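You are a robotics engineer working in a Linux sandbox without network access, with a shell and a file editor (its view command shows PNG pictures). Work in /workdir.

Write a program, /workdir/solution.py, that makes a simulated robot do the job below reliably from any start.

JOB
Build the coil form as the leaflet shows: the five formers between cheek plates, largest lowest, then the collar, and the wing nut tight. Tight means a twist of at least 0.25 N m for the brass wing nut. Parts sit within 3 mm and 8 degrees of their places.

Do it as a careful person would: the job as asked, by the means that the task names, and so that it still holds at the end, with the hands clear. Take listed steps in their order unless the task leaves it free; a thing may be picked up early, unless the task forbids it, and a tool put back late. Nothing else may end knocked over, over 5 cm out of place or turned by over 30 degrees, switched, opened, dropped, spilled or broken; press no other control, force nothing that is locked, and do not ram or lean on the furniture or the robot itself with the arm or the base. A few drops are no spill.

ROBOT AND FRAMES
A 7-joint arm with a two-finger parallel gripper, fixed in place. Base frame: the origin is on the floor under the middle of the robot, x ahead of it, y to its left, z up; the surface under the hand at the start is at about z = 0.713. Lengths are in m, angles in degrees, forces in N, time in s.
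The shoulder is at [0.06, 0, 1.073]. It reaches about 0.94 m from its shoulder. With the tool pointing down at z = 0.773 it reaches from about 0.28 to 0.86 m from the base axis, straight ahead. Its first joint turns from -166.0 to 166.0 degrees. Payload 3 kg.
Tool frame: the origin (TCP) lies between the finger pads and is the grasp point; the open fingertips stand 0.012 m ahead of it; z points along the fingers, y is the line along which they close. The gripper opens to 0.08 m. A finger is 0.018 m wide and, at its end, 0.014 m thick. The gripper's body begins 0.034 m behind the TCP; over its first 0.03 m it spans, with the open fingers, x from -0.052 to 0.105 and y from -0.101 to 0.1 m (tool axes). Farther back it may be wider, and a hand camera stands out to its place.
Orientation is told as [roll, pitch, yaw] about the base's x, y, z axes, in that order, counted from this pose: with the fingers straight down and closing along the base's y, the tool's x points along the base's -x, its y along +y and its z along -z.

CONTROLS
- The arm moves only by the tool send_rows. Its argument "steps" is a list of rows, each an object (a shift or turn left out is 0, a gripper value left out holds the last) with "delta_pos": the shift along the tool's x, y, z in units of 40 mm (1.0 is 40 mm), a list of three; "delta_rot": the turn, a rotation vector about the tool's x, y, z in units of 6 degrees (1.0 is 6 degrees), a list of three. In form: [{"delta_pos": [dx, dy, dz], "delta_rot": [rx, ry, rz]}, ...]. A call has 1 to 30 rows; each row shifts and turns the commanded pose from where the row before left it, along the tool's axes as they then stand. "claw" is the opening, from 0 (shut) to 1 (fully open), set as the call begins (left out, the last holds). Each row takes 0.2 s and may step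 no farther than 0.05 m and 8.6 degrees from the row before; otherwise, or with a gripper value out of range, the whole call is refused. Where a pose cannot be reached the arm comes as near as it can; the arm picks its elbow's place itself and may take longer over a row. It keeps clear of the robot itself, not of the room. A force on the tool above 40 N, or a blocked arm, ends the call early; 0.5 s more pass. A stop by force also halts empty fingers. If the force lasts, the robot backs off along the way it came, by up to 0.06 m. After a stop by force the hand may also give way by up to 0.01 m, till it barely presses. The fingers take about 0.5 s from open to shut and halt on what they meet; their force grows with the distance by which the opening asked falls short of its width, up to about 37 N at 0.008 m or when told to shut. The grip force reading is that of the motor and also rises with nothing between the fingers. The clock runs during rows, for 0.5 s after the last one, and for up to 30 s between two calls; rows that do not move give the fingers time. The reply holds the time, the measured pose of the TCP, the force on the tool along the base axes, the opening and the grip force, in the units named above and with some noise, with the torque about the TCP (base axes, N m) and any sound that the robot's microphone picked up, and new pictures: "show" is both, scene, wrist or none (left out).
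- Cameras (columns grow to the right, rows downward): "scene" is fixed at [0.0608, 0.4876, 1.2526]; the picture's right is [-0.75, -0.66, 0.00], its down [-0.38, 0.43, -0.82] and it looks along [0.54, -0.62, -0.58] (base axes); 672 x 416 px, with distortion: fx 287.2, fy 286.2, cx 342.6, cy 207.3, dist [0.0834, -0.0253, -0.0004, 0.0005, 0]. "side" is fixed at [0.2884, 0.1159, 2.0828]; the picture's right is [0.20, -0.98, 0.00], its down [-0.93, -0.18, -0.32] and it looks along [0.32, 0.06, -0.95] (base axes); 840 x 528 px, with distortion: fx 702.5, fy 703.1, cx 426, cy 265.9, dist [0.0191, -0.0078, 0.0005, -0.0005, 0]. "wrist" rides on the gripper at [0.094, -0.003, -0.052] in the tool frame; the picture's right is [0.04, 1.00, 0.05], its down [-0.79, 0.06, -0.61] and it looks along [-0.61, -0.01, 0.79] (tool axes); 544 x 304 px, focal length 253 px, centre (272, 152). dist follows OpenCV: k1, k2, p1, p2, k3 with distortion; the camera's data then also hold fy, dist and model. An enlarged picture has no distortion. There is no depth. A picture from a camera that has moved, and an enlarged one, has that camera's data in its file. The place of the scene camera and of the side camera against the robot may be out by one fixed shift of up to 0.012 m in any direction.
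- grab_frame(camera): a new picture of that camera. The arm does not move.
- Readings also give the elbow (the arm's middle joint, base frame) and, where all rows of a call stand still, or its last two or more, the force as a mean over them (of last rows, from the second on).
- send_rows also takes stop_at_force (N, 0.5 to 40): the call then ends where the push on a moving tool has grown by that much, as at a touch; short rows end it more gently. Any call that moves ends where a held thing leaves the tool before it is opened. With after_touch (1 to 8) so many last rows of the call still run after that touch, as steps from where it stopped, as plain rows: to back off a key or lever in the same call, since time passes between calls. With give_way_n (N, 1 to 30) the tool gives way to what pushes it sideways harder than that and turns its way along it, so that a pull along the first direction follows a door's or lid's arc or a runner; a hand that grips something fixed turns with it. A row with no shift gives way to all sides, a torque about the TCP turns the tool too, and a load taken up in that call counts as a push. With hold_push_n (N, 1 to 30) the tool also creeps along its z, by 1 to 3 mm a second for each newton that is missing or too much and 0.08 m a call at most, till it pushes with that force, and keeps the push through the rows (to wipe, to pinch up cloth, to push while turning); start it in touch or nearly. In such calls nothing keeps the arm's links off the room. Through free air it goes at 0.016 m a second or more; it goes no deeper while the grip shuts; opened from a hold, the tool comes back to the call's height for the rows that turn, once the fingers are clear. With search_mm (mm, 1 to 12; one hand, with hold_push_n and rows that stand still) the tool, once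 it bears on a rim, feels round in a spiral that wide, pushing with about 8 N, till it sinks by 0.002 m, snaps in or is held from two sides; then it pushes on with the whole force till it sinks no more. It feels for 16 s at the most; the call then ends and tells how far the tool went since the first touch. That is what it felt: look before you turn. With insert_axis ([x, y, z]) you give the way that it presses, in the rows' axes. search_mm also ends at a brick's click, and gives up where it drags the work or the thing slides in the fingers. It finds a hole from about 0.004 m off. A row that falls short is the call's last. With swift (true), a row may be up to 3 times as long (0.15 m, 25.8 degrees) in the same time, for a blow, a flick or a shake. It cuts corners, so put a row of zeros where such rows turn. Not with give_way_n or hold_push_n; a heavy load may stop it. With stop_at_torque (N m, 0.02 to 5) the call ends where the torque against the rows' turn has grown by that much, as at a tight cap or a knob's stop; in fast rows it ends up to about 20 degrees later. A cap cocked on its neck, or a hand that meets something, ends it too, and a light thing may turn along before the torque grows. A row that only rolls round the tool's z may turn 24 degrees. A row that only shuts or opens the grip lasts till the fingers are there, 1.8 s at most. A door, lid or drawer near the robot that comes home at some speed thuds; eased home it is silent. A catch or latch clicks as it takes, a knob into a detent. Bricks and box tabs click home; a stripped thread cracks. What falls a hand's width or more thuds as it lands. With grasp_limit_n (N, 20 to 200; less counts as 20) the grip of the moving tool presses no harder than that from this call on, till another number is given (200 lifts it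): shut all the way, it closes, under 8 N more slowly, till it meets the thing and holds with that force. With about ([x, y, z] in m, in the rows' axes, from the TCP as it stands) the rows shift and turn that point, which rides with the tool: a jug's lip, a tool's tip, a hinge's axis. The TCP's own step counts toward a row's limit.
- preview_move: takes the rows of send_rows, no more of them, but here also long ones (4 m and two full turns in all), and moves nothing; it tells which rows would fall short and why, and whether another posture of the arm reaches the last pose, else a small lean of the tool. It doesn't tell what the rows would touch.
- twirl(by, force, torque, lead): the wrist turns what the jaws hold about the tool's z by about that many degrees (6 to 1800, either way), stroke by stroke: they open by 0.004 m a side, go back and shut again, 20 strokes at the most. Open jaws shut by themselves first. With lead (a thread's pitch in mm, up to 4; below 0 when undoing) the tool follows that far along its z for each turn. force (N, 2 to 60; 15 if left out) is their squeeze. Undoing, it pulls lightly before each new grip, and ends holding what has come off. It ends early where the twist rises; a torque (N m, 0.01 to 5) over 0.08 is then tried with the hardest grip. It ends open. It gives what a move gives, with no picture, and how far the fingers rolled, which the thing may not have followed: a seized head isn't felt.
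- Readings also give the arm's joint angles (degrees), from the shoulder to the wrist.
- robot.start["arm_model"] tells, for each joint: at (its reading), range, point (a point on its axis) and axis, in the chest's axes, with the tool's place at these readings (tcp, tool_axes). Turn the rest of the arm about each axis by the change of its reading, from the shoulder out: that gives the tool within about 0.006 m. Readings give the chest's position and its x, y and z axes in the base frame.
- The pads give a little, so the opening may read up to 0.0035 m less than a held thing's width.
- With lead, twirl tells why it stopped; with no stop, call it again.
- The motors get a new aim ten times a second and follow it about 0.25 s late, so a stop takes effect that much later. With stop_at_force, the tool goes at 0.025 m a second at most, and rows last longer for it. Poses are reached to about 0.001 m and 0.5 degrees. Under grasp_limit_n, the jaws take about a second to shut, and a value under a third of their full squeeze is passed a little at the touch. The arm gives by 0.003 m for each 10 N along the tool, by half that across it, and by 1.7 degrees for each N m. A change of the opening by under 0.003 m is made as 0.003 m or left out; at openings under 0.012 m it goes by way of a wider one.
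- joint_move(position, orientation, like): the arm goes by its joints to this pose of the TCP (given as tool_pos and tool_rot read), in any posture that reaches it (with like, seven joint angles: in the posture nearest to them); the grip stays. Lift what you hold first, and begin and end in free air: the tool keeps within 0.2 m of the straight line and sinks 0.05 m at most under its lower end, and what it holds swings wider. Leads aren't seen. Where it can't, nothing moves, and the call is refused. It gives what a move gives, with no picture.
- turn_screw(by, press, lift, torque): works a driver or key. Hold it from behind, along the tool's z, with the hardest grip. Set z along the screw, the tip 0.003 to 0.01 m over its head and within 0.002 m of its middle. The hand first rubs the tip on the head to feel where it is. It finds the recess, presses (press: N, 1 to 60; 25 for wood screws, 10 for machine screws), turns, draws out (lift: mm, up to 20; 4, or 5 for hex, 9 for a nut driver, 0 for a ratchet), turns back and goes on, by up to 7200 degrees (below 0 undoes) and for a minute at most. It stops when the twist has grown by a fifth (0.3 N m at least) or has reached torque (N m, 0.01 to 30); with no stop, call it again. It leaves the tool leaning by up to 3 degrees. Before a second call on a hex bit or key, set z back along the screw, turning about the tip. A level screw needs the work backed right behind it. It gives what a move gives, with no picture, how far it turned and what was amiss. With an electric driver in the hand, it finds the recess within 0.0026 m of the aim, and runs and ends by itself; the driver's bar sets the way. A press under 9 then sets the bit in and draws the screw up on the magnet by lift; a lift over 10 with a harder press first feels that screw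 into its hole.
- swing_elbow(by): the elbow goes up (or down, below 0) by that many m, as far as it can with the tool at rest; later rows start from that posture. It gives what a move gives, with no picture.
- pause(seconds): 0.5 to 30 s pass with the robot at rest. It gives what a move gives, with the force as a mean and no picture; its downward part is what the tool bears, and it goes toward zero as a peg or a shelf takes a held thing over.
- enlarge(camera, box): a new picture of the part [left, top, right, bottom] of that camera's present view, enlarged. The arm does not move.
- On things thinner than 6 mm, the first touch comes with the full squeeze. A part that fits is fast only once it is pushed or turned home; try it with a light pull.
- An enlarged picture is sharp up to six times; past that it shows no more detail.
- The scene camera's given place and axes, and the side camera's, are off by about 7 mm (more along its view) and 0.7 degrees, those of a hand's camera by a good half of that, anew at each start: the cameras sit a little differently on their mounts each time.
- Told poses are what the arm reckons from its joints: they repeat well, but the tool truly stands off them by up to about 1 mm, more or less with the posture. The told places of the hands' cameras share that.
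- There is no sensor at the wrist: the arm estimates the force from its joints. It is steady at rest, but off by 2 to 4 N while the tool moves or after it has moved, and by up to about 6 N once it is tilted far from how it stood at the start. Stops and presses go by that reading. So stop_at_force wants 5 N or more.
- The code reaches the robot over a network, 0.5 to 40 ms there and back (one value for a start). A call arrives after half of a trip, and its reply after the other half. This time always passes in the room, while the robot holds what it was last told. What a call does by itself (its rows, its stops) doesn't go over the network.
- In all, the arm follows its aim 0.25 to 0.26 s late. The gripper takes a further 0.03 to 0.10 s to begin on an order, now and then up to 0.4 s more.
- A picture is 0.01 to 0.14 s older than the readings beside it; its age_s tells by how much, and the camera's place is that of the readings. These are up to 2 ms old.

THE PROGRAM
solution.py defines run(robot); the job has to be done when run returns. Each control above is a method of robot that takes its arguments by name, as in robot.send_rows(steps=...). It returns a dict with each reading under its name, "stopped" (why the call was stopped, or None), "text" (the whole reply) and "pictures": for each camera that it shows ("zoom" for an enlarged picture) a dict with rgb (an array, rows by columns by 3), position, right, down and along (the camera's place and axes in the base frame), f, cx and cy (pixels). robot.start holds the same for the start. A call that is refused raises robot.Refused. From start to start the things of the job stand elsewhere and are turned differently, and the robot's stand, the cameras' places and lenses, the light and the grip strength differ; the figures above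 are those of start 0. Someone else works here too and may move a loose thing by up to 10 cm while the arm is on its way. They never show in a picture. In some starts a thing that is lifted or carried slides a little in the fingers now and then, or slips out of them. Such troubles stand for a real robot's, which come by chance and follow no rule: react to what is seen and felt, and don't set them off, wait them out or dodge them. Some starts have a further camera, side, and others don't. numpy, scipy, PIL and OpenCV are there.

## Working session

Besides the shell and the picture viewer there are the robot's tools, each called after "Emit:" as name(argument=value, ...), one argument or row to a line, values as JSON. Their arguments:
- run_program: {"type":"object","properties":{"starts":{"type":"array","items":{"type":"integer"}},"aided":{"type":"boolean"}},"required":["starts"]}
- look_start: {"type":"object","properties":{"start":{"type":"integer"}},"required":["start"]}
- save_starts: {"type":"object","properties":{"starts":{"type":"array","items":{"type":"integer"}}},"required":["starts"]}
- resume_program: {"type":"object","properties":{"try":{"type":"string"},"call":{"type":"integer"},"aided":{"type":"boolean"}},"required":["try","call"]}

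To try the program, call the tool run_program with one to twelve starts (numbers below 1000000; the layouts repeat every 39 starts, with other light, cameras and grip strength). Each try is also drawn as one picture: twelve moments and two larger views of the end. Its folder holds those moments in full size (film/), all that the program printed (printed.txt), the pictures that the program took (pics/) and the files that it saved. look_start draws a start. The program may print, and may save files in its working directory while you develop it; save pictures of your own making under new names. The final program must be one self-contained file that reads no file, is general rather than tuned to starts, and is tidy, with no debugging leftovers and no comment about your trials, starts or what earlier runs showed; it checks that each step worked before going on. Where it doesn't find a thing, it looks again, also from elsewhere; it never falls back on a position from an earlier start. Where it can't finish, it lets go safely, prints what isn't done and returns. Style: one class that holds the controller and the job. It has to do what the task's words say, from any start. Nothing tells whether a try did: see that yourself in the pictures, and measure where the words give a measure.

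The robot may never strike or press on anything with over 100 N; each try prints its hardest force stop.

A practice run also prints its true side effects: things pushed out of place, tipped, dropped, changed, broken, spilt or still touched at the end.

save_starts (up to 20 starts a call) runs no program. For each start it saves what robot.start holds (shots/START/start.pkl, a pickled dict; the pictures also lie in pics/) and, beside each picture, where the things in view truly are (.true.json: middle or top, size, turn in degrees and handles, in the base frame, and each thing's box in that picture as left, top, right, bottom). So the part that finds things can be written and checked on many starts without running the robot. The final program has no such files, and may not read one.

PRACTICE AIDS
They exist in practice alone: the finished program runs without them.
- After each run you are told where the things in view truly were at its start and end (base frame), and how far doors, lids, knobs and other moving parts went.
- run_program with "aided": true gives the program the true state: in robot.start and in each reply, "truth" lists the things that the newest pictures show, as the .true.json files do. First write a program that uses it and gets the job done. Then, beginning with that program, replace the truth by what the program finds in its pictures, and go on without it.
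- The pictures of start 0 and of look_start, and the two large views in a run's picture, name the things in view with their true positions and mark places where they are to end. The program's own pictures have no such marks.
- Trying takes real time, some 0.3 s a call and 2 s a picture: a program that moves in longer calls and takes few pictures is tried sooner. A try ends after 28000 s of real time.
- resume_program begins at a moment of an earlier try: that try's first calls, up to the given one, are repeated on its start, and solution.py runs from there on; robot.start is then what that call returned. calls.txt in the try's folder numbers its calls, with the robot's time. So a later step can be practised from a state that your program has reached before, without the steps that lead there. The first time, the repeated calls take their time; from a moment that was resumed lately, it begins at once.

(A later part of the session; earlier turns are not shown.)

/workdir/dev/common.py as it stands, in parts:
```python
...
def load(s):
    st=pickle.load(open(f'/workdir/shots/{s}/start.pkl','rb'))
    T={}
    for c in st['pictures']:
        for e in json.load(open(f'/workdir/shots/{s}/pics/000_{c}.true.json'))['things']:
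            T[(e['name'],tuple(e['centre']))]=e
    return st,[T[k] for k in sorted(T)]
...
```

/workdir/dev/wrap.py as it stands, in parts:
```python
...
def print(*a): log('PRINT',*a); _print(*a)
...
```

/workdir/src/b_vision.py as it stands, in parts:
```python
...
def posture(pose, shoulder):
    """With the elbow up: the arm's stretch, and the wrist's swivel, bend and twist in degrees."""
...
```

```bash
cd /workdir && sed -n '331,$p' src/c_job.py; cat dev/wrap.py; cat dev/mk.sh
```

```text
    def missing(self):
        """The kinds of the parts that are still needed but whose places are not known."""
        needed = collections.Counter(ORDER[len(self.stack):])
        return needed - collections.Counter(thing["kind"] for thing in self.loose)

    def vacant(self, pose):
        """Whether nothing known lies at this place."""
        return apart(pose, self.arbor) > 0.03 and all(
            apart(pose, thing["pose"]) > 0.02 or abs(pose[2, 3] - thing["pose"][2, 3]) > 0.012
            for thing in self.loose)

    def survey(self, spot, kinds=()):
        """Checks the things known round a spot, and looks there for those gone and for some kinds."""
        self.overlook(spot)
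        view = self.look()
        view["covers"] += self.stacked()

        def doubtful(kind, pose):
            return (apart(pose, spot) < 0.25 and in_picture(view, project(view, pose[:3, 3]), 40)
                    and agreement(self.shapes[kind], pose, [view]) < 0.3)

        if doubtful(ARBOR, self.arbor):
            pose = self.spot_arbor(self.arbor, 0.14, (self.scale,))
            if pose is not None:
                self.arbor = shift(*pose[:2, 3], self.arbor[2, 3]) @ turn(z=yaw_of(pose))
        kinds = set(kinds)
        for thing in [thing for thing in self.loose if doubtful(thing["kind"], thing["pose"])]:
            if not self.confirm(thing):
                kinds.add(thing["kind"])
        for kind in [kind for kind in self.missing() if kind in kinds]:
            misses = 0
            for rough in self.candidates(kind, spot, view):
                if self.missing()[kind] and misses < 4 and self.vacant(rough):
                    pose = self.inspect(kind, rough)
                    if pose is not None and self.vacant(pose):
                        self.loose.append({"kind": kind, "pose": pose})
                    else:
                        misses += 1

    def confirm(self, thing):
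        """Measures a known part anew, and forgets it if it is not there."""
        pose = self.inspect(thing["kind"], thing["pose"])
        if pose is None:
            self.forget(thing)
        else:
            thing["pose"] = pose
        return pose is not None

    def forget(self, thing):
        self.loose = [other for other in self.loose if other is not thing]
        self.last_seen[thing["kind"]] = thing["pose"]

    def search(self, kind):
        """Looks for a kind of part, first where it is likeliest, and notes its neighbours."""
        company = [PLATE] if kind == PLATE else FORMERS + [COLLAR, NUT]
        side = 1 if kind == PLATE else -1
        likeliest = self.last_seen.get(kind, self.beside(self.arbor, 0, 0.27 * side))
        spots = [self.beside(self.arbor, ahead, aside * side)
                 for ahead in (-0.13, 0.1) for aside in (0.36, 0.12, -0.12, -0.36)]
        for spot in [likeliest] + sorted(spots, key=lambda spot: apart(spot, likeliest)):
            if self.known(kind):
                return
            self.survey(shift(*spot[:2, 3], self.arbor[2, 3]), company)
        if not self.known(kind):
            raise RuntimeError(f"no {kind} was found")

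    def known(self, kind):
        return [thing for thing in self.loose if thing["kind"] == kind]

    def obstacles(self, pose, but=None):
        """The things near a pose that the hand has to keep off."""
        things = [(self.shapes[thing["kind"]], thing["pose"]) for thing in self.loose if thing is not but]
        things += [(self.shapes[ARBOR], self.arbor)] + self.stacked()[::2]
        return [(shape, place) for shape, place in things if apart(place, pose) < 0.17 + shape["width"] / 2]

    # ------------------------------------------------------------ gripping

    def grips(self, thing):
        """Ways to hold a part, as (cost, pose of the tool in the part's frame, width held)."""
        kind, size = thing["kind"], MM * self.scale
        if kind in SLABS:
            length, width, radius, _ = np.multiply(SLABS[kind], size)
            flat = length / 2 - radius
            on_battens = thing["pose"][2, 3] > self.on_arbor(BATTEN_TOP - 3)[2, 3]
            tips = 0.0015 if kind != PLATE else -0.0065 if on_battens else 0.0003
            ways = [(abs(lean - 20) / 60 + max(0.0, back + 0.009 - flat) * 60, end, back, lean)
                    for end in (0, 180) for lean in range(-10, 41, 10)
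                    for back in (0.004, 0.7 * (flat - 0.009), flat - 0.009, flat - 0.003)]
        elif kind == COLLAR:
            width, tips = 32 * size, 0.0015
            ways = [(abs(lean - 10) / 60, end, 0.002, lean) for end in range(0, 360, 20) for lean in (0, 10, 25)]
        else:
            width, tips = 18 * size, 0.0025
            ways = [(0, end, 0, 0) for end in (0, 180)]
        for cost, end, back, lean in ways:
            yield cost, turn(z=end) @ shift(-back, 0, tips + tip_depth(lean)) @ hand_pose(0, lean), width

    def release_height(self, grip):
        """How far over its seat a part so held must be let go, for the post to clear the hand."""
        heights, depth = np.arange(0, 0.13, 0.002), 0.0
        for half, top in [(8, SHOULDER), (-8, SHOULDER), (4, STUD_TOP), (-4, STUD_TOP)]:
            points = carry(grip, box((half * MM * self.scale,), (0,), heights))
            met = [(points @ faces[:, :3].T + faces[:, 3]).max(1) < 0.003 for faces in hand_shape(80)["solids"]]
            free = heights[np.any(met, 0)].min(initial=heights[-1])
            depth = max(depth, self.on_arbor(top)[2, 3] - free - self.seat(len(self.stack))[2, 3])
        return depth

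    def seat_for(self, kind, grip):
        """Of the poses in which a part fits its seat, the easiest with this grip: (strain, pose)."""
        seat, lift = self.seat(len(self.stack)), self.on_arbor(STUD_TOP + 25)[2, 3]
        seats = [seat @ turn(z=spin) for spin in range(0, 360, 180 if kind in SLABS else 30)]

        def ease(pose):
            tool = pose @ inverse(grip)
            twist = posture(tool, self.shoulder)[3] - (START_TWIST if kind == NUT else 0)
            return self.strain(tool, shift(z=lift - pose[2, 3]) @ tool) + abs(twist) / 3000

        return min([(ease(pose), pose) for pose in seats], key=lambda choice: choice[0])

    def plan_grip(self, thing):
        """The best way to take a part to the arbor: (cost, tool in the part's frame, width, opening)."""
        ways, best = [], (np.inf, None, None, None)
        for cost, tool, width in self.grips(thing):
            strain = self.strain(thing["pose"] @ tool)
            if strain < 1:
                strain = max(strain, self.seat_for(thing["kind"], inverse(tool))[0])
            if strain < 1:
                fall = max(0.0, self.release_height(inverse(tool)) - 0.015)
                ways.append((cost + strain + fall * 30, tool, width))
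        obstacles = self.obstacles(thing["pose"], thing)
        for cost, tool, width in sorted(ways, key=lambda way: way[0]):
            if cost < best[0]:
                room = gap((hand_shape(round(width / MM)), thing["pose"] @ tool), obstacles)
                cost += max(0.0, 0.008 - room) ** 2 * 8e4
                if room > 0.0015 and cost < best[0]:
                    best = cost, tool, width, width + min(max(room, 0.003), 0.012)
        return best

    def close_in(self, thing, tool, opening):
        """Brings the open fingers round a part, after a last look at it from close by."""
        before = thing["pose"]
        self.travel(self.drawn_in(self.raised(before @ tool)), claw=opening / 0.08)
        if self.touch(shift(z=0.045) @ before @ tool, 12):
            raise RuntimeError(f"something is in the way over the {thing['kind']}")
        if not self.confirm(thing) or apart(before, thing["pose"]) > 0.006:
            raise RuntimeError(f"the {thing['kind']} is not where it was")
        goal = thing["pose"] @ tool
        self.settle(shift(z=0.018) @ goal)
        if self.touch(goal):
            if self.aim[2, 3] - goal[2, 3] > 0.004:
                raise RuntimeError(f"the fingers landed on something beside the {thing['kind']}")
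            self.move(shift(z=0.001) @ self.aim)

    def grasp(self, thing, tool, width, opening):
        """Grips a part and lifts it a little."""
        self.close_in(thing, tool, opening)
        grip = inverse(self.tool()) @ thing["pose"]
        grip[1, 3] = 0
        self.jaws(0)
        if abs(self.reading["grip_width"] + 0.001 - width) > 0.004:
            self.jaws(opening)
            raise RuntimeError(f"the fingers did not close on the {thing['kind']}")
        self.forget(thing)
        self.held = dict(thing, grip=grip, width=width, opening=opening)
        self.move(shift(z=0.03) @ self.aim, stride=0.01)

    def fetch(self, kind):
        """Picks up the handiest part of a kind."""
        self.search(kind)
        thing = min(self.known(kind), key=lambda thing: self.plan_grip(thing)[0])
        self.survey(thing["pose"], self.missing().keys() & ({PLATE} if kind == PLATE else set(ORDER) - {PLATE}))
        if not any(thing is other for other in self.loose):
            raise RuntimeError(f"the {kind} is not where it was")
        cost, *way = self.plan_grip(thing)
        if cost == np.inf:
            raise RuntimeError(f"the {kind} cannot be gripped where it lies")
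        self.grasp(thing, *way)

    def measure_grip(self):
        """Sees how the part now lies between the fingers."""
        shape, tool, pose = self.shapes[self.held["kind"]], self.tool(), self.tool() @ self.held["grip"]
        views = [self.look_at(self.held["kind"], pose, 0.012)]
        score, found = fit(shape, pose, views, tilt=2, height=2, reaches=(2, 1.2, 0.7, 0.4))
        if score < 0.5:
            raise RuntimeError(f"the {self.held['kind']} is not seen in the fingers")
        self.held["grip"] = inverse(tool) @ found

    def let_go(self, opening):
        self.held = None
        self.jaws(opening)

    # ------------------------------------------------------------ stacking

    def line_up(self):
        """Holds the part exactly over the stud; gives the tool's pose with the part in its seat."""
        kind = self.held["kind"]
        for _ in range(3):
            seat = inverse(self.arbor) @ self.seat_for(kind, self.held["grip"])[1]
            if self.measure_arbor(seat @ inverse(self.held["grip"])):
                break
            self.refind_arbor()
        else:
            raise RuntimeError("the arbor could not be measured")
        seat = self.arbor @ seat
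        depth = self.on_arbor(STUD_TOP)[2, 3] - seat[2, 3]
        self.move(self.raised(seat @ inverse(self.held["grip"])))
        self.measure_grip()
        self.settle(shift(z=depth + 0.004) @ seat @ inverse(self.held["grip"]))
        return seat @ inverse(self.held["grip"])

    def thread_on(self):
        """Lowers the part down the post as far as the hand can follow, and lets go."""
        kind, seated = self.held["kind"], self.line_up()
        goal = shift(z=max(0.001, self.release_height(self.held["grip"]))) @ seated
        if self.touch(goal, 8) and self.aim[2, 3] > goal[2, 3] + 0.002:
            if (self.aim @ self.held["grip"])[2, 3] > self.on_arbor(SHOULDER - 4)[2, 3]:
                raise RuntimeError(f"the {kind} did not go over the post")
        self.let_go(self.held["width"] + 0.012)
        self.move(self.raised(self.aim))
        self.check_seated(kind)

    def check_seated(self, kind):
        seat = self.seat(len(self.stack))
        view = self.look_at(kind, seat, 0.012)
        view["covers"].append((self.shapes[ARBOR], self.arbor))
        score, pose = fit(self.shapes[kind], seat, [view])
        if score < 0.45 or np.linalg.norm(pose[:3, 3] - seat[:3, 3]) > 0.003:
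            raise RuntimeError(f"the {kind} is not in its seat")
        self.stack.append(kind)

    def recover(self):
        """Gets the hand clear after a step that did not work."""
        if self.held and self.reading["grip_width"] < self.held["width"] - 0.006:
            self.last_seen[self.held["kind"]] = self.tool()
            self.held = None
        self.advance(self.raised(self.aim))

    def persist(self, step, *arguments):
        """Runs a step, and runs it afresh a few times if it does not work."""
        for tries_left in range(5, -1, -1):
            try:
                return step(*arguments)
            except RuntimeError as trouble:
                if not tries_left:
                    raise
                print(f"Trying again: {trouble}.")
                self.recover()

    def add(self, kind):
        if not self.held:
            self.fetch(kind)
        self.thread_on()

    def build(self):
        self.persist(self.calibrate)
        for kind in ORDER[:-1]:
            self.persist(self.add, kind)

# ======== development wrapper
import pickle,time,os,sys,traceback
np.set_printoptions(suppress=True,linewidth=200,precision=1)
LOG=open('log.txt','w'); T0=time.time(); os.makedirs('ov',exist_ok=True); NFIT=[0]; CALLS=[0]; CLOCK=[0]
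def log(*a):
    LOG.write('%d %.0f '%(CALLS[0],CLOCK[0])+' '.join(str(x) for x in a)+'\n'); LOG.flush()
_print=print
def print(*a): log('PRINT',*a); _print(*a)
def P(p): return None if p is None else '%s y%.1f t%.1f'%(p[:3,3]*1e3,yaw_of(p),tilt_of(p))
def draw(view,shape,pose):
    im=view['rgb'][...,::-1].copy(); Q,T=seen_edges(shape,pose,view['camera'][:3,3],view['covers'])
    for u in project(view,carry(pose,Q)):
        if abs(u).max()<5000: cv2.circle(im,tuple(int(a*16) for a in u),10,(255,0,255),-1,cv2.LINE_AA,4)
    return im
strip=lambda v:{k:a for k,a in v.items() if k not in('image','field')}
_fit=fit
def fit(shape,pose,views,**k):
    s,p=_fit(shape,pose,views,**k); NFIT[0]+=1; who=sys._getframe(1).f_code.co_name
    kind=[n for n,h in B[0].shapes.items() if h is shape]; kind=kind[0].split()[0] if kind else '?'
    if who=='inspect' and k.get('tilt') and s<LAST[0]+.05: return s,p
    LAST[0]=s
    log('  fit',NFIT[0],who,kind,'%.2f'%s,'d',(p[:3,3]-pose[:3,3])*1e3,rotation_vector(p@inverse(pose)))
    cv2.imwrite('ov/%03d_%s_%s.jpg'%(NFIT[0],who,kind),np.vstack([draw(v,shape,p) for v in views]),[1,85])
    if s<.6 or who in KEEP: pickle.dump((kind,pose,p,[dict(strip(v),covers=[({'solids':c['solids']},q) for c,q in v['covers']]) for v in views],B[0].scale,B[0].tool()),open('ov/%03d.pkl'%NFIT[0],'wb'))
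    return s,p
B=[None]; LAST=[0]; KEEP=('measure_grip',)
class Spy:
    def __init__(s,r): s.r=r; s.start=r.start; s.Refused=r.Refused; s.truth=[]
    def __getattr__(s,n):
        def f(**k):
            CALLS[0]+=1; r=getattr(s.r,n)(**k); CLOCK[0]=r.get('time_s',CLOCK[0])
            if r.get('truth'): s.truth=r['truth']
            if 'tool_pos' in r:
                extra=[l for l in r['text'].split('\n') if l.split(':')[0] not in('time_s','tool_pos','tool_rot','wrist_force','ft_torque','grip_width','finger_force','joint angles','elbow','chest position','chest axes') and not l.startswith(('joints allow','mean force'))]
                o={a:b for a,b in k.items() if a!='steps'}
                if n!='swing_elbow' and (extra or r['stopped'] or set(o)-{'claw'} or o.get('claw')==0): log('  call',n,o,np.array(r['tool_pos'])*1e3,'F',r['wrist_force'],'Tz',r['ft_torque'][2],'w',r['grip_width'],'q7',r['joint angles'][6],' | '.join(extra)[:260])
            return r
        return f
class Dev(CoilFormBuilder):
    def save(s,name): pickle.dump({k:v for k,v in s.__dict__.items() if k!='robot'},open(name+'.pkl','wb')); log('SAVED',name)
    def calibrate(s):
        super().calibrate(); log('CAL',P(s.arbor),'s %.4f'%s.scale,s.mount[:3,3]*1e3,rotation_vector(s.mount).round(2).tolist(),'real %.0f'%(time.time()-T0))
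    def add(s,kind):
        log('ADD',len(s.stack),kind,'real %.0f cpu %.0f'%(time.time()-T0,time.process_time()))
        s.save('st%d'%CALLS[0]); super().add(kind)
    def save(s,name): pickle.dump({k:v for k,v in s.__dict__.items() if k not in('robot','shapes','reading')}|{'lens':strip(s.lens)},open('ov/'+name+'.pkl','wb'))
    def grasp(s,thing,tool,width,opening):
        log(' grasp',thing['kind'],P(thing['pose']),'tool',P(tool),'open %.1f'%((opening-width)*1e3),'fall %.0f'%(s.release_height(inverse(tool))*1e3),np.array(posture(thing['pose']@tool,s.shoulder))*[1e3,1,1,1]); super().grasp(thing,tool,width,opening)
    def survey(s,spot,kinds=()):
        super().survey(spot,kinds); log(' survey',spot[:2,3]*1e3,'missing',dict(s.missing()))
def resume(robot,path):
    b=Dev.__new__(Dev); b.__dict__.update(pickle.load(open(path,'rb'))); b.robot=Spy(robot); b.shapes=kit_shapes(b.scale); b.lens=make_view(b.lens); B[0]=b
    b.reading=b.robot.send_rows(steps=[{}]); return b
def run(robot):
    b=B[0]=Dev(Spy(robot))
    try: b.build()
    except Exception: log(traceback.format_exc()); _print('CRASH')
    b.save('end'); log('END',b.stack and len(b.stack),'real %.0f cpu %.0f'%(time.time()-T0,time.process_time()))
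cd /workdir; cat src/a_geometry.py src/b_vision.py src/c_job.py "$@" > solution.py; python -m py_compile solution.py
```

Emit:
run_program(
  starts=[0,1],
  aided=true,
)

```text
start 0: the program ran to its end; ended at 93 s after 112 calls; force stops 0; side effects: form cheek is still touched; picture: runs/009_start0/film.png
truly, at the start (base frame, m): former arbor middle [0.701, 0.192, 0.785], turned -118.0 degrees; brown cheek plate middle [0.575, 0.512, 0.734], turned 96.0 degrees; red coil former middle [0.695, -0.09, 0.729], turned -95.0 degrees; brown cheek plate middle [0.618, 0.43, 0.734], turned -89.0 degrees; yellow coil former middle [0.8, -0.15, 0.729], turned -19.0 degrees; brown cheek plate middle [0.655, 0.358, 0.734], turned -75.0 degrees; green coil former middle [0.777, -0.026, 0.729], turned 25.0 degrees; brown cheek plate middle [0.706, 0.566, 0.734], turned -75.0 degrees; blue coil former middle [0.683, -0.153, 0.729], turned -36.0 degrees; brown cheek plate middle [0.741, 0.495, 0.734], turned -60.0 degrees; white coil former middle [0.685, -0.033, 0.729], turned 55.0 degrees; brown cheek plate middle [0.779, 0.414, 0.734], turned 118.0 degrees; clamp collar middle [0.578, -0.021, 0.728], turned 4.0 degrees; brass wing nut middle [0.578, -0.116, 0.733], turned 27.0 degrees; cheek board middle [0.678, 0.463, 0.722], turned -65.0 degrees
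truly, at the end (base frame, m): former arbor middle [0.701, 0.192, 0.785], turned -118.0 degrees; brown cheek plate middle [0.575, 0.512, 0.734], turned 96.0 degrees; red coil former middle [0.695, -0.09, 0.729], turned -95.0 degrees; brown cheek plate middle [0.618, 0.43, 0.734], turned -89.0 degrees; yellow coil former middle [0.8, -0.15, 0.729], turned -19.0 degrees; brown cheek plate middle [0.655, 0.358, 0.734], turned -75.0 degrees; green coil former middle [0.777, -0.026, 0.729], turned 25.0 degrees; brown cheek plate middle [0.706, 0.566, 0.734], turned -75.0 degrees; blue coil former middle [0.683, -0.153, 0.729], turned -36.0 degrees; brown cheek plate middle [0.728, 0.322, 0.891], turned 169.0 degrees; white coil former middle [0.685, -0.033, 0.729], turned 55.0 degrees; brown cheek plate middle [0.779, 0.414, 0.734], turned 118.0 degrees; clamp collar middle [0.578, -0.021, 0.728], turned 4.0 degrees; brass wing nut middle [0.578, -0.116, 0.733], turned 27.0 degrees; cheek board middle [0.678, 0.463, 0.722], turned -65.0 degrees; coil form leaflet middle [1.049, 0.15, 0.838], turned -87.0 degrees
Trying again: the arm fell short of its aim.
Trying again: the arm fell short of its aim.
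Trying again: the arm fell short of its aim.
Trying again: the arm fell short of its aim.
Trying again: the arm fell short of its aim.
CRASH

start 1: the program ran to its end; ended at 570 s after 450 calls; force stops 0; side effects: none; picture: runs/009_start1/film.png
truly, at the start (base frame, m): former arbor middle [0.397, 0.508, 0.794], turned -88.0 degrees; brown cheek plate middle [0.067, 0.677, 0.741], turned 157.0 degrees; red coil former middle [0.709, 0.398, 0.736], turned 158.0 degrees; brown cheek plate middle [0.148, 0.648, 0.741], turned 176.0 degrees; yellow coil former middle [0.617, 0.358, 0.736], turned -58.0 degrees; brown cheek plate middle [0.223, 0.617, 0.741], turned -9.0 degrees; green coil former middle [0.624, 0.459, 0.736], turned 163.0 degrees; brown cheek plate middle [0.128, 0.809, 0.741], turned 156.0 degrees; blue coil former middle [0.632, 0.292, 0.736], turned -56.0 degrees; brown cheek plate middle [0.205, 0.781, 0.741], turned -43.0 degrees; white coil former middle [0.535, 0.364, 0.736], turned -74.0 degrees; brown cheek plate middle [0.278, 0.747, 0.741], turned 149.0 degrees; clamp collar middle [0.478, 0.305, 0.734], turned -113.0 degrees; brass wing nut middle [0.568, 0.276, 0.74], turned 102.0 degrees; former board middle [0.614, 0.365, 0.724], turned -40.0 degrees
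truly, at the end (base frame, m): former arbor middle [0.397, 0.508, 0.794], turned -88.0 degrees; brown cheek plate middle [0.397, 0.509, 0.809], turned 93.0 degrees; red coil former middle [0.397, 0.509, 0.762], turned -88.0 degrees; brown cheek plate middle [0.397, 0.509, 0.79], turned -88.0 degrees; yellow coil former middle [0.396, 0.508, 0.78], turned -88.0 degrees; brown cheek plate middle [0.397, 0.509, 0.752], turned -88.0 degrees; green coil former middle [0.396, 0.508, 0.799], turned -87.0 degrees; brown cheek plate middle [0.396, 0.508, 0.847], turned -87.0 degrees; blue coil former middle [0.397, 0.508, 0.818], turned -88.0 degrees; brown cheek plate middle [0.397, 0.508, 0.828], turned 92.0 degrees; white coil former middle [0.397, 0.509, 0.837], turned -88.0 degrees; brown cheek plate middle [0.397, 0.509, 0.771], turned -88.0 degrees; clamp collar middle [0.396, 0.508, 0.855], turned -80.0 degrees; brass wing nut middle [0.568, 0.276, 0.74], turned 102.0 degrees; former board middle [0.614, 0.365, 0.724], turned -40.0 degrees; cheek board middle [0.173, 0.712, 0.729], turned -22.0 degrees
Trying again: the white former did not go over the post.
```

```bash
cd /workdir && cat runs/009_start0/log.txt | cut -c1-220; tail -20 runs/009_start0/calls.txt | cut -c1-200
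```

```text
4 2   fit 1 spot_arbor arbor 0.75 d [ 12.9  -0.1 -10.1] [-0.  -0.2 -2. ]
8 6   fit 2 spot_arbor arbor 0.79 d [ 4.2  2.7 -6.8] [-0. -0. -0.]
14 8   fit 3 spot_arbor arbor 0.71 d [-1.1  0.5  5. ] [ 0.2  0.2 -0.1]
20 11   fit 4 spot_arbor arbor 0.74 d [-1.4  1.2  3.7] [ 0.3  0.5 -0.5]
26 13   fit 5 spot_arbor arbor 0.73 d [0.9 3.4 0.6] [ 0.1  0.4 -0.1]
32 16   fit 6 spot_arbor arbor 0.72 d [ 1.8 -0.1  1.7] [-0.2  0.2 -0. ]
38 18   fit 7 spot_arbor arbor 0.76 d [1.8 1.2 2.2] [ 0.2  0.1 -0.4]
44 21   fit 8 spot_arbor arbor 0.70 d [ 2.2  0.1 -1. ] [-0.1  0.2  0. ]
50 25   fit 9 spot_arbor arbor 0.77 d [-2.6  0.2  0.6] [-0.1  0.2  0.4]
56 29   fit 10 spot_arbor arbor 0.80 d [-0.5  2.3  1.4] [-0.   0.2  0. ]
62 33   fit 11 spot_arbor arbor 0.79 d [-1.5 -1.6 -1.1] [-0.   0.  -0.1]
68 36   fit 12 spot_arbor arbor 0.80 d [-0.2 -1.4  1.3] [-0.   0.2 -0.1]
76 46   fit 13 spot_arbor arbor 0.78 d [-1.7 -0.1 -0.6] [-0.1 -0.1 -0.4]
78 46 CAL [701.1 192.4 712.7] y-27.7 t0.2 s 0.9748 [-3.8  0.9  0.5] [0.2, -0.09, 0.37] real 50
78 46 ADD 0 cheek plate real 50 cpu 6
81 53   fit 14 inspect cheek 0.84 d [-0.4 -1.1  1.7] [0.1 0.  0.7]
82 53   fit 16 inspect cheek 0.86 d [-1.8 -2.2  2.2] [ 0.1 -0.1  0.4]
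83 53   fit 18 inspect cheek 0.82 d [-0.5  0.   0.9] [ 0.  -0.1 -0.2]
84 53   fit 20 inspect cheek 0.79 d [-2.4 -1.3  2.1] [ 0.1 -0.1  0.3]
85 53   fit 22 inspect cheek 0.74 d [-0.5 -0.5  1.6] [ 0.  -0.  -1.2]
86 53   fit 24 inspect cheek 0.42 d [-0.5 -1.1  2.3] [-0.  -0.  -1.5]
86 53   fit 25 inspect cheek 0.50 d [ 3.8  1.5 -0.8] [ 0.7 -1.5 -0.7]
87 53   fit 26 inspect cheek 0.88 d [-1.7  0.2  1.9] [-0.  -0.   1.3]
87 53  survey [623.6 451. ] missing {'red former': 1, 'yellow former': 1, 'green former': 1, 'blue former': 1, 'white former': 1, 'collar': 1, 'wing nut': 1}
89 56  survey [740.3 494.7] missing {'red former': 1, 'yellow former': 1, 'green former': 1, 'blue former': 1, 'white former': 1, 'collar': 1, 'wing nut': 1}
89 56  grasp cheek plate [740.3 494.7 733.3] y30.3 t0.2 tool [-27.8   0.    7.9] y-180.0 t160.0 open 11.5 fall 16 [ 681.     4.6   26.6 -170.2]
91 68   call send_rows {'stop_at_force': 12} [715.3 480.2 786.7] F [-0.7, -0.4, 1.4] Tz 0.07 w 0.0661 q7 -158.7 
92 68   fit 28 inspect cheek 0.75 d [-0.6 -0.2 -1.3] [-0.   0.1  0. ]
98 74   call send_rows {'stop_at_force': 7.0} [717.2 480.8 740. ] F [0.7, 1.2, 1.1] Tz 0.16 w 0.0661 q7 -158.8 
99 75   call send_rows {'claw': 0.0} [717.2 480.8 740.1] F [0.7, 1.2, 1.1] Tz 0.16 w 0.0536 q7 -158.8 
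101 81   call send_rows {} [737.1 363.3 898.5] F [-1.3, -1.5, 1.3] Tz 0.04 w 0.0536 q7 -57.4 out of reach, approached as far as the arm can: row 21 (row 21: the arm is stretched; short by 0.006 m and 6.0 degrees)
102 82   call send_rows {} [737.9 361.8 896.5] F [-1.2, -0.3, 0.7] Tz -0.05 w 0.0536 q7 -56.4 out of reach, approached as far as the arm can: row 1 (row 1: the arm is stretched; short by 0.008 m and 7.0 degrees)
102 82 PRINT Trying again: the arm fell short of its aim.
103 83 ADD 0 cheek plate real 82 cpu 8
104 84   call send_rows {} [737.  359.6 897.3] F [-1.8, -0.5, 1.4] Tz -0.01 w 0.0536 q7 -55.3 out of reach, approached as far as the arm can: row 3 (row 3: the arm is stretched; short by 0.006 m and 6.0 degrees)
104 84 PRINT Trying again: the arm fell short of its aim.
105 85 ADD 0 cheek plate real 84 cpu 8
106 87   call send_rows {} [736.5 357.7 896.7] F [-2.1, -0.4, 1.8] Tz 0.15 w 0.0536 q7 -54.5 out of reach, approached as far as the arm can: row 3 (row 3: the arm is stretched; short by 0.006 m and 6.0 degrees)
106 87 PRINT Trying again: the arm fell short of its aim.
107 88 ADD 0 cheek plate real 87 cpu 8
108 89   call send_rows {} [734.7 353.9 897.7] F [-0.1, -0.2, 1.6] Tz 0.03 w 0.0536 q7 -51.1 out of reach, approached as far as the arm can: row 3 (row 3: the arm is stretched; short by 0.004 m and 4.0 degrees)
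108 89 PRINT Trying again: the arm fell short of its aim.
109 90 ADD 0 cheek plate real 89 cpu 8
110 91   call send_rows {} [734.4 351.2 898. ] F [0.4, -1.9, 0.8] Tz 0.08 w 0.0536 q7 -49.8 out of reach, approached as far as the arm can: row 3 (row 3: the arm is stretched; short by 0.006 m and 6.0 degrees)
110 91 PRINT Trying again: the arm fell short of its aim.
111 92 ADD 0 cheek plate real 91 cpu 8
112 93   call send_rows {} [733.7 349.3 897.4] F [-2.0, -0.9, 0.6] Tz 0.11 w 0.0536 q7 -48.3 out of reach, approached as far as the arm can: row 3 (row 3: the arm is stretched; short by 0.005 m and 6.0 degrees)
112 93 Traceback (most recent call last):
  File "solution.py", line 1082, in run
    try: b.build()
         ~~~~~~~^^
  File "solution.py", line 1025, in build
    self.persist(self.add, kind)
    ~~~~~~~~~~~~^^^^^^^^^^^^^^^^
  File "solution.py", line 1010, in persist
    return step(*arguments)
  File "solution.py", line 1071, in add
    s.save('st%d'%CALLS[0]); super().add(kind)
                             ~~~~~~~~~~~^^^^^^
  File "solution.py", line 1020, in add
    self.thread_on()
    ~~~~~~~~~~~~~~^^
  File "solution.py", line 981, in thread_on
    kind, seated = self.held["kind"], self.line_up()
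                                      ~~~~~~~~~~~~^^
  File "solution.py", line 967, in line_up
    if self.measure_arbor(seat @ inverse(self.held["grip"])):
       ~~~~~~~~~~~~~~~~~~^^^^^^^^^^^^^^^^^^^^^^^^^^^^^^^^^^^
  File "solution.py", line 731, in measure_arbor
    self.travel(station)
    ~~~~~~~~~~~^^^^^^^^^
  File "solution.py", line 570, in travel
    self.move(self.raised(self.aim), self.raised(goal), **options)
    ~~~~~~~~~^^^^^^^^^^^^^^^^^^^^^^^^^^^^^^^^^^^^^^^^^^^^^^^^^^^^^
  File "solution.py", line 534, in move
    if not self.advance(*goals, **options):
           ~~~~~~~~~~~~^^^^^^^^^^^^^^^^^^^
  File "solution.py", line 530, in advance
    raise RuntimeError("the arm fell short of its aim")
RuntimeError: the arm fell short of its aim

112 93 END [] real 92 cpu 8
93 68.5 s send_rows
94 69.4 s send_rows
95 70.3 s send_rows
96 71.3 s send_rows
97 72.2 s send_rows
98 73.7 s send_rows
99 75.0 s send_rows
100 76.5 s send_rows
101 81.4 s send_rows
102 82.3 s send_rows
103 83.4 s send_rows
104 84.5 s send_rows
105 85.4 s send_rows
106 86.6 s send_rows
107 87.5 s send_rows
108 88.6 s send_rows
109 89.5 s send_rows
110 90.6 s send_rows
111 91.5 s send_rows
112 92.6 s send_rows
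```

```bash
cd /workdir && cat runs/009_start1/log.txt | cut -c1-170 | sed -n '1,200p' | grep -v "inspect\|spot_arbor"
```

```text
78 48 CAL [396.6 508.2 719.9] y2.3 t0.3 s 1.0006 [-2.9  5.7  7. ] [-0.21, 0.38, -0.21] real 52
78 48 ADD 0 cheek plate real 52 cpu 6
86 55  survey [171.4 657.2] missing {'red former': 1, 'yellow former': 1, 'green former': 1, 'blue former': 1, 'white former': 1, 'collar': 1, 'wing nut': 1}
88 58  survey [222.9 616.6] missing {'red former': 1, 'yellow former': 1, 'green former': 1, 'blue former': 1, 'white former': 1, 'collar': 1, 'wing nut': 1}
88 58  grasp cheek plate [222.9 616.6 739.3] y81.3 t0.0 tool [28.7 -0.   7.9] y-0.0 t160.0 open 7.4 fall 19 [661.9   2.   68.1  -4.3]
90 66   call send_rows {'stop_at_force': 12} [227.1 646.1 792.4] F [-1.9, -1.1, 2.8] Tz 0.16 w 0.063 q7 -7.5 
96 71   call send_rows {'stop_at_force': 7.0} [227.9 646.3 747.1] F [-2.4, -1.4, 1.2] Tz 0.13 w 0.063 q7 -8.2 
97 73   call send_rows {'claw': 0.0} [227.8 646.2 746.9] F [-2.5, -1.6, 1.5] Tz 0.14 w 0.0552 q7 -8.2 
105 81   fit 28 measure_arbor arbor 0.71 d [ 0.4  0.2 -0.6] [ 0.  0. -0.]
107 83   fit 29 measure_grip cheek 0.84 d [0.3 0.5 0.4] [-0.   0.4  0. ]
109 88   call send_rows {'stop_at_force': 8} [426.5 509.5 776.5] F [-1.0, -2.3, 3.6] Tz -0.05 w 0.0552 q7 27.4 
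112 91   fit 30 check_seated cheek 0.96 d [-0.4  0.3  1.1] [ 0.   0.  -0.1]
112 91 ADD 1 red former real 94 cpu 8
125 95  survey [622.  359.3] missing {'wing nut': 1}
131 104  survey [708.3 398.3] missing {'wing nut': 1}
131 104  grasp red former [708.3 398.3 729.1] y68.2 t0.1 tool [-17.8   0.   16.4] y-180.0 t150.0 open 7.7 fall 0 [629.6  53.5  21.7  89. ]
133 118   call send_rows {'stop_at_force': 12} [701.8 381.4 790.5] F [-0.1, -0.3, 1.7] Tz 0.09 w 0.0521 q7 91.8 
137 122   call send_rows {'stop_at_force': 7.0} [702.8 380.9 746.4] F [-1.6, -1.7, 0.4] Tz 0.07 w 0.0521 q7 89.0 
138 123   call send_rows {'claw': 0.0} [702.8 380.9 746.4] F [-1.3, -1.6, 0.8] Tz 0.03 w 0.0435 q7 89.0 
145 132   fit 61 measure_arbor arbor 0.74 d [-0.1  0.2  0.7] [-0.   0.  -0.1]
147 133   fit 62 measure_grip red 0.97 d [-0.2  0.1 -0.1] [-0.1  0.6  0.3]
149 140   call send_rows {'stop_at_force': 8} [415.3 509.4 772.7] F [-2.5, -3.4, 4.3] Tz 0.01 w 0.0435 q7 32.0 
152 143   fit 63 check_seated red 0.99 d [0.2 0.5 1.2] [ 0.   0.  -0.1]
152 143 ADD 2 cheek plate real 150 cpu 19
154 147  survey [277.4 746.7] missing {'wing nut': 1}
154 147  grasp cheek plate [277.4 746.7 739.5] y59.1 t0.1 tool [-28.7   0.    6.9] y-180.0 t170.0 open 9.8 fall 10 [ 644.     5.    32.3 -160.5]
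157 159   call send_rows {'stop_at_force': 12} [263.  722.2 791.3] F [-1.5, -0.6, 1.3] Tz 0.04 w 0.0655 q7 -147.4 
164 165   call send_rows {'stop_at_force': 7.0} [263.4 722.5 747.2] F [0.1, -0.8, 0.8] Tz 0.13 w 0.0655 q7 -146.6 
165 166   call send_rows {'claw': 0.0} [263.9 722.4 747.5] F [-0.8, -0.8, 0.8] Tz 0.06 w 0.0552 q7 -146.2 
173 178   fit 66 measure_arbor arbor 0.70 d [0.  0.2 0.1] [-0.   0.  -0.1]
175 180   fit 67 measure_grip cheek 0.85 d [-0.3 -0.4 -0.5] [-0.4  0.5  0.8]
179 188   call send_rows {'stop_at_force': 8} [425.4 509.7 786. ] F [-1.6, -2.8, 0.8] Tz -0.01 w 0.0552 q7 35.2 
182 191   fit 68 check_seated cheek 0.96 d [-0.5  0.1  0.7] [0.  0.1 0.3]
182 191 ADD 3 yellow former real 190 cpu 19
188 194  survey [616.5 357.8] missing {'wing nut': 1}
188 194  grasp yellow former [616.5 357.8 730.6] y31.8 t0.1 tool [20.7 -0.  15.9] y-0.0 t160.0 open 12.0 fall 0 [678.2   0.4  71.6   0.6]
190 205   call send_rows {'stop_at_force': 12} [634.4 368.3 791.1] F [-1.9, -0.1, 0.6] Tz 0.06 w 0.0521 q7 -5.9 
193 208   call send_rows {'stop_at_force': 7.0} [634.5 369.5 745.5] F [-1.7, -1.9, 1.0] Tz 0.01 w 0.0521 q7 -5.6 
194 209   call send_rows {'claw': 0.0} [634.5 369.5 745.6] F [-1.6, -1.7, 0.9] Tz 0.01 w 0.0393 q7 -5.6 
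201 216   fit 79 measure_arbor arbor 0.65 d [-0.1 -0.1 -0.1] [-0.   0.   0.2]
203 218   fit 80 measure_grip yellow 0.95 d [-0.   0.1  0. ] [-0.3  0.5  0.4]
207 225   call send_rows {'stop_at_force': 8} [417.2 509.2 791.7] F [0.8, -1.9, 0.5] Tz -0.1 w 0.0393 q7 31.0 
210 228   fit 81 check_seated yellow 0.99 d [-0.6 -0.1  1.5] [ 0.   0.  -0.1]
210 228 ADD 4 cheek plate real 227 cpu 24
212 232  survey [148.3 648.1] missing {'wing nut': 1}
212 232  grasp cheek plate [148.3 648.1 739.3] y86.5 t0.0 tool [-28.7   0.    7.9] y-180.0 t160.0 open 12.0 fall 0 [619.7   1.4  20.1  46.7]
215 246   call send_rows {'stop_at_force': 12} [145.2 619.9 831.9] F [-1.9, -1.5, 0.8] Tz -0.02 w 0.068 q7 28.5 
216 249   call send_rows {'stop_at_force': 12} [146.3 620.  793.7] F [-0.1, -1.1, 0.0] Tz 0.08 w 0.068 q7 118.9 
222 255   call send_rows {'stop_at_force': 7.0} [146.8 620.  747.7] F [-1.5, -0.5, 1.4] Tz -0.02 w 0.068 q7 115.3 
223 256   call send_rows {'claw': 0.0} [146.4 619.8 747.6] F [-1.6, 0.1, 1.5] Tz -0.02 w 0.0552 q7 114.2 
233 279   fit 84 measure_arbor arbor 0.73 d [0.1 0.1 0.1] [-0.   0.  -0.1]
235 281   fit 85 measure_grip cheek 0.83 d [-0.3  0.6 -0.3] [ 0.1 -0.2 -0.1]
237 286   call send_rows {'stop_at_force': 8} [425.7 509.8 799. ] F [-1.6, -1.6, 1.5] Tz -0.02 w 0.0552 q7 33.0 
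240 289   fit 86 check_seated cheek 0.95 d [0.2 0.1 0.5] [0. 0. 0.]
240 289 ADD 5 green former real 276 cpu 24
246 292  survey [623.9 458.9] missing {'wing nut': 1}
246 292  grasp green former [623.9 458.9 729.5] y73.3 t0.1 tool [-11.8   0.   16.4] y-180.0 t150.0 open 12.0 fall 0 [611.7  57.6  18.6  78.9]
248 306   call send_rows {'stop_at_force': 12} [620.8 448.  789.7] F [-0.7, -2.2, 1.4] Tz 0.12 w 0.0481 q7 88.8 
251 309   call send_rows {'stop_at_force': 7.0} [621.9 447.9 745.4] F [-1.5, -0.6, 1.7] Tz -0.05 w 0.0481 q7 84.7 
252 310   call send_rows {'claw': 0.0} [621.8 447.9 745.4] F [-1.5, -0.7, 1.8] Tz -0.04 w 0.0355 q7 84.8 
259 318   fit 97 measure_arbor arbor 0.71 d [ 0.2  0.1 -0.2] [0.  0.  0.3]
261 320   fit 98 measure_grip green 0.95 d [-0.4  0.3 -0.4] [-0.1  0.5  0.2]
263 325   call send_rows {'stop_at_force': 8} [408.3 508.7 809.8] F [-1.4, -2.6, 0.4] Tz -0.11 w 0.0355 q7 32.1 
266 328   fit 99 check_seated green 0.98 d [-0.5 -0.4  1.3] [0.  0.  0.1]
266 328 ADD 6 cheek plate real 315 cpu 29
268 332  survey [ 66.9 676.1] missing {'wing nut': 1}
268 332  grasp cheek plate [ 66.9 676.1 739.6] y66.6 t0.1 tool [20.1 -0.   7.9] y-0.0 t160.0 open 12.0 fall 0 [685.7   7.3  72.3  17. ]
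270 340   call send_rows {'stop_at_force': 12} [ 75.4 695.8 793.1] F [-1.3, -2.4, 2.1] Tz 0.05 w 0.068 q7 20.2 
277 346   call send_rows {'stop_at_force': 7.0} [ 75.  695.6 747.5] F [-0.8, -2.3, 1.6] Tz 0.06 w 0.068 q7 20.6 
278 347   call send_rows {'claw': 0.0} [ 75.1 695.6 747.5] F [-0.8, -2.2, 1.7] Tz 0.06 w 0.0552 q7 20.6 
285 355   fit 102 measure_arbor arbor 0.56 d [ 0.1  0.5 -0.4] [-0.   0.   0.5]
287 357   fit 103 measure_grip cheek 0.84 d [ 0.1  0.4 -0.3] [-0.1  0.2 -0.1]
292 364   call send_rows {'stop_at_force': 8} [417.5 509.8 815.8] F [-1.3, -2.2, 2.0] Tz -0.15 w 0.0552 q7 34.9 
295 366   fit 104 check_seated cheek 0.92 d [ 0.  -0.5  1. ] [-0.   0.1  0.1]
295 366 ADD 7 blue former real 348 cpu 29
299 370  survey [631.8 292.2] missing {}
299 370  grasp blue former [631.8 292.2 731. ] y33.7 t0.0 tool [ 8.8 -0.  15.9] y-0.0 t160.0 open 12.0 fall 7 [646.6   2.3  65.2  -4.7]
301 381   call send_rows {'stop_at_force': 12} [638.9 296.8 792.5] F [-2.4, -1.5, 2.5] Tz 0.1 w 0.0441 q7 -9.9 
308 387   call send_rows {'stop_at_force': 7.0} [640.  297.3 745.5] F [-0.7, -0.5, 1.6] Tz 0.05 w 0.0441 q7 -9.8 
309 388   call send_rows {'claw': 0.0} [640.  297.3 745.6] F [-0.7, -0.5, 1.6] Tz 0.05 w 0.0313 q7 -9.8 
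316 395   fit 111 measure_arbor arbor 0.64 d [-0.4 -1.   0.7] [ 0.   0.  -0.7]
318 397   fit 112 measure_grip blue 0.95 d [-0.2  0.2 -0. ] [-0.   0.6  0.3]
321 402   call send_rows {'stop_at_force': 8} [405.8 508.5 834.9] F [-1.4, -1.5, 1.0] Tz -0.02 w 0.0313 q7 35.8 
324 404   fit 113 check_seated blue 0.98 d [-0.   0.2  1.1] [-0.   0.   0.2]
324 404 ADD 8 cheek plate real 382 cpu 33
326 408  survey [204.2 780.8] missing {}
326 408  grasp cheek plate [204.2 780.8 739.2] y46.9 t0.1 tool [-4.   0.   7.9] y-180.0 t160.0 open 6.8 fall 3 [ 667.9   21.9   30.1 -128.6]
328 419   call send_rows {'stop_at_force': 12} [200.4 778.4 790.6] F [-0.3, -1.7, 2.4] Tz 0.11 w 0.063 q7 -119.8 
332 423   call send_rows {'stop_at_force': 7.0} [201.5 778.7 746.7] F [0.3, -2.2, 1.7] Tz 0.13 w 0.063 q7 -118.9 
333 424   call send_rows {'claw': 0.0} [201.5 778.7 746.6] F [0.5, -2.2, 1.9] Tz 0.14 w 0.0552 q7 -118.9 
341 436   fit 116 measure_arbor arbor 0.68 d [ 0.2  0.4 -0.2] [-0.   0.   0.2]
343 437   fit 117 measure_grip cheek 0.80 d [ 0.2  0.  -0.5] [-0.1  0.4  0.1]
348 444   call send_rows {'stop_at_force': 8} [401.3 508.6 835.7] F [-1.6, -2.3, 0.6] Tz 0.0 w 0.0552 q7 36.1 
351 446   fit 118 check_seated cheek 0.92 d [ 0.3 -0.3  0.6] [-0.   0.  -0.4]
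351 446 ADD 9 white former real 420 cpu 34
353 449  survey [535.1 363.1] missing {}
353 449  grasp white former [535.1 363.1 731.4] y16.4 t0.0 tool [ 5.8 -0.  15.9] y-0.0 t160.0 open 12.0 fall 0 [596.1   7.8  56.6  13.8]
355 457   call send_rows {'stop_at_force': 12} [542.2 364.9 792.5] F [-0.5, -2.0, 2.3] Tz 0.0 w 0.0399 q7 9.2 
362 463   call send_rows {'stop_at_force': 7.0} [540.9 365.6 745.9] F [-1.1, -2.4, 1.2] Tz -0.04 w 0.0399 q7 9.0 
363 465   call send_rows {'claw': 0.0} [540.9 365.7 746. ] F [-1.1, -2.2, 1.4] Tz -0.03 w 0.0273 q7 9.0 
370 471   fit 121 measure_arbor arbor 0.71 d [ 0.3 -0.2 -0.1] [ 0.  0. -0.]
372 473   fit 122 measure_grip white 0.96 d [-0.2  0.4 -0.4] [-0.1  0.5  0.1]
374 476   call send_rows {'stop_at_force': 8} [402.9 509.  863.2] F [-1.9, -1.7, 0.5] Tz 0.1 w 0.0273 q7 36.5 stopped in row 8: the force on the tool changed by as much a
374 476 PRINT Trying again: the white former did not go over the post.
375 477 ADD 9 white former real 447 cpu 34
381 481   fit 123 measure_arbor arbor 0.63 d [-0.4  0.3  0.1] [ 0.  0. -0.]
383 482   fit 124 measure_grip white 0.96 d [ 0.5 -0.3  0.3] [-0.   0.2  0.1]
389 490   call send_rows {'stop_at_force': 8} [402.4 509.1 848.2] F [-0.8, -1.6, 1.8] Tz -0.11 w 0.0273 q7 36.6 
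392 492   fit 125 check_seated white 0.99 d [-0.6 -0.1  1.3] [-0.   0.  -0.1]
392 492 ADD 10 cheek plate real 465 cpu 35
394 496  survey [127.8 807.8] missing {}
394 496  grasp cheek plate [127.8 807.8 739.5] y66.4 t0.2 tool [-28.7   0.    7.9] y-180.0 t160.0 open 12.0 fall 0 [ 654.9   16.    24.  -146.6]
397 508   call send_rows {'stop_at_force': 12} [117.4 782.7 792.9] F [-1.5, -1.4, 1.3] Tz -0.01 w 0.068 q7 -137.7 
404 515   call send_rows {'stop_at_force': 7.0} [116.4 782.7 747.8] F [-1.1, -0.8, 1.4] Tz 0.1 w 0.068 q7 -137.1 
405 516   call send_rows {'claw': 0.0} [116.2 782.5 747.5] F [-1.6, -0.7, 1.5] Tz 0.06 w 0.0552 q7 -136.6 
413 528   fit 128 measure_arbor arbor 0.55 d [-0.1 -0.5 -0.2] [-0.   0.   0.3]
415 530   fit 129 measure_grip cheek 0.85 d [-0.3  0.2 -0. ] [-0.2  0.1  0.1]
417 533   call send_rows {'stop_at_force': 8} [425.5 509.9 854.4] F [-1.4, -1.8, 2.4] Tz 0.18 w 0.0552 q7 30.3 
420 535   fit 130 check_seated cheek 0.91 d [-0.1  0.4  0.4] [-0.   0.1  0.2]
420 535 ADD 11 collar real 502 cpu 35
423 539  survey [477.9 304.7] missing {}
423 539  grasp collar [477.9 304.7 730.9] y-0.1 t0.0 tool [ 1.9  0.7 14.9] y20.0 t170.0 open 12.0 fall 0 [479.8   5.1  32.1  11.2]
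426 548   call send_rows {'stop_at_force': 12} [478.2 305.3 790.1] F [-1.1, -1.6, 1.1] Tz 0.0 w 0.0441 q7 -0.6 
431 552   call send_rows {'stop_at_force': 7.0} [479.3 306.  744.4] F [-1.8, -1.4, 2.0] Tz 0.11 w 0.0441 q7 -3.3 
432 554   call send_rows {'claw': 0.0} [479.4 305.9 744.4] F [-2.5, -1.5, 2.2] Tz 0.04 w 0.0311 q7 -3.3 
439 560   fit 133 measure_arbor arbor 0.58 d [-0.4  0.1  0. ] [-0.   0.  -0.5]
441 562   fit 134 measure_grip collar 0.85 d [-0.2  0.3  0. ] [-0.2  0.  -0.8]
447 568   call send_rows {'stop_at_force': 8} [397.3 509.5 865.8] F [-0.8, -1.0, 1.6] Tz 0.12 w 0.0311 q7 -3.8 
450 570   fit 135 check_seated collar 0.96 d [-0.4 -0.2  0.1] [ 0.  -0.  -3.2]
450 570 END 12 real 535 cpu 36
```

```bash
cd /workdir && cat dev/t2.py; cat dev/common.py; python - <<'E'
import pickle,numpy as np,sys
exec(open('src/a_geometry.py').read()+open('src/b_vision.py').read()+open('src/c_job.py').read())
d=pickle.load(open('runs/009_start0/ov/end.pkl','rb'))
print(d['aim'].round(3),posture(d['aim'],d['shoulder']))
s=pickle.load(open('shots/0/start.pkl','rb'))
print(s['arm_model'])
E
```

```text
import os; os.environ['OPENBLAS_NUM_THREADS']='1'
import sys,time; sys.path[:0]=['/workdir/dev']
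from common import load,data,DS,montage,lab
exec(open('/workdir/src/a_geometry.py').read()+open('/workdir/src/b_vision.py').read())
np.set_printoptions(suppress=True,linewidth=200,precision=2)
def tool(p): return frame(Rotation.from_euler('xyz',p['tool_rot'],degrees=True).as_matrix()@np.diag([-1,1,-1]),p['tool_pos'])
S=np.array([.06,0,1.073])
D,T=data(7)
for k in list(D)[:40]:
    if 'z' not in k: print(k,np.array(posture(tool(D[k]),S)),D[k]['q'])
for s in range(39):
    st,T=load(s); sc=[e for e in T if 'arbor' in e['name']][0]['size'][1]/.15
    for e in T:
        k=[k for k in SLABS if k.split()[0] in e['name'].split()[:2] and 'board' not in e['name']]
        if not k:
            if ('nut' in e['name'] or 'collar' in e['name']) and np.hypot(e['centre'][0]-.06,e['centre'][1])>.68: print(s,e)
            continue
        l,w,r,h=np.array(SLABS[k[0]])*sc*MM; P=shift(*e['centre'][:2],e['foot_top_z'][1])@turn(z=e['yaw']+90)
        def best(rolls,skews,leans=(0,10,20,30,40,50)): return min((round(posture(P@turn(z=end)@shift(-(l/2-r-.003))@hand_pose(sk,le,ro),S)[0],3),le,ro,sk) for end in (0,180) for le in leans for ro in rolls for sk in skews if -205<posture(P@turn(z=end)@hand_pose(sk,le,ro),S)[3]<115)
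        if best([0],[0])[0]>.712: print(s,'%.2f'%sc,k[0],*[np.array(best(*a))*[1000,1,1,1] for a in [([0],[0]),([-8,8],[0]),([0],[-15,15]),([-8,8],[-10,10]),([-8,8],[-20,20])]])
import json,pickle,numpy as np,cv2
def load(s):
    st=pickle.load(open(f'/workdir/shots/{s}/start.pkl','rb'))
    T={}
    for c in st['pictures']:
        for e in json.load(open(f'/workdir/shots/{s}/pics/000_{c}.true.json'))['things']:
            T[(e['name'],tuple(e['centre']))]=e
    return st,[T[k] for k in sorted(T)]
def montage(ims,cols):
    h=max(i.shape[0] for i in ims);w=max(i.shape[1] for i in ims)
    rows=(len(ims)+cols-1)//cols
    M=np.zeros((rows*h,cols*w,3),np.uint8)
    for k,i in enumerate(ims):
        if i.ndim==2: i=np.dstack([i]*3)
        M[(k//cols)*h:(k//cols)*h+i.shape[0],(k%cols)*w:(k%cols)*w+i.shape[1]]=i
    return M
def project(c,P):
    d=np.asarray(P,float)-c['position']; z=d@c['along']; x=d@c['right']/z; y=d@c['down']/z
    if 'dist' in c:
        k1,k2,p1,p2,k3=c['dist']; r=np.minimum(x*x+y*y,3); g=1+k1*r+k2*r*r+k3*r**3
        x,y=x*g+2*p1*x*y+p2*(r+2*x*x),y*g+p1*(r+2*y*y)+2*p2*x*y
    u=np.stack([c['cx']+c['f']*x-.5,c['cy']+c.get('fy',c['f'])*y-.5],-1)
    u[z<.01]=-1e4
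    return u
DS=[1,4,7,11,15,18,31,37]
def data(s):
    d=pickle.load(open(f'/workdir/runs/006_start{s}/data.pkl','rb'))
    return {p['name']:p for p in d['pics']},d['truth']
def lab(im,t):
    im=np.ascontiguousarray(im); cv2.putText(im,str(t),(3,14),0,.5,(0,255,255),1); return im
[[-0.189 -0.98  -0.063  0.734]
 [-0.922  0.199 -0.333  0.349]
 [ 0.339 -0.005 -0.941  0.897]
 [ 0.     0.     0.     1.   ]] (np.float64(0.7195028883172906), np.float64(14.58541149683777), np.float64(94.47371827312064), np.float64(-46.40455541818136))
{'at': [22.7, -2.01, 1.96, 132.59, 0.07, 49.47, 24.6], 'range': [[-164.0, 164.0], [-99.0, 99.0], [-164.0, 164.0], [6.0, 174.0], [-164.0, 164.0], [-33.0, 179.0], [-209.0, 119.0]], 'point': [[0.06, 0.0, 0.0], [0.06, 0.0, 0.0], [0.0498, -0.0043, 0.3158], [0.1247, 0.0301, 0.3187], [0.4386, 0.1739, 0.1315], [0.4386, 0.1739, 0.1315], [0.5186, 0.2105, 0.0244]], 'axis': [[0.0, 0.0, 1.0], [-0.3858, 0.9226, 0.0], [-0.0323, -0.0135, 0.9994], [-0.4171, 0.9089, -0.0012], [0.6905, 0.316, -0.6506], [-0.4163, 0.9092, -0.0002], [-0.0008, -0.0007, -1.0]], 'slides': [False, False, False, False, False, False, False], 'tcp': [0.5185, 0.2104, -0.0756], 'tool_axes': [[-1.0, -0.0001, 0.0008], [-0.0001, 1.0, -0.0007], [-0.0008, -0.0007, -1.0]]}
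```

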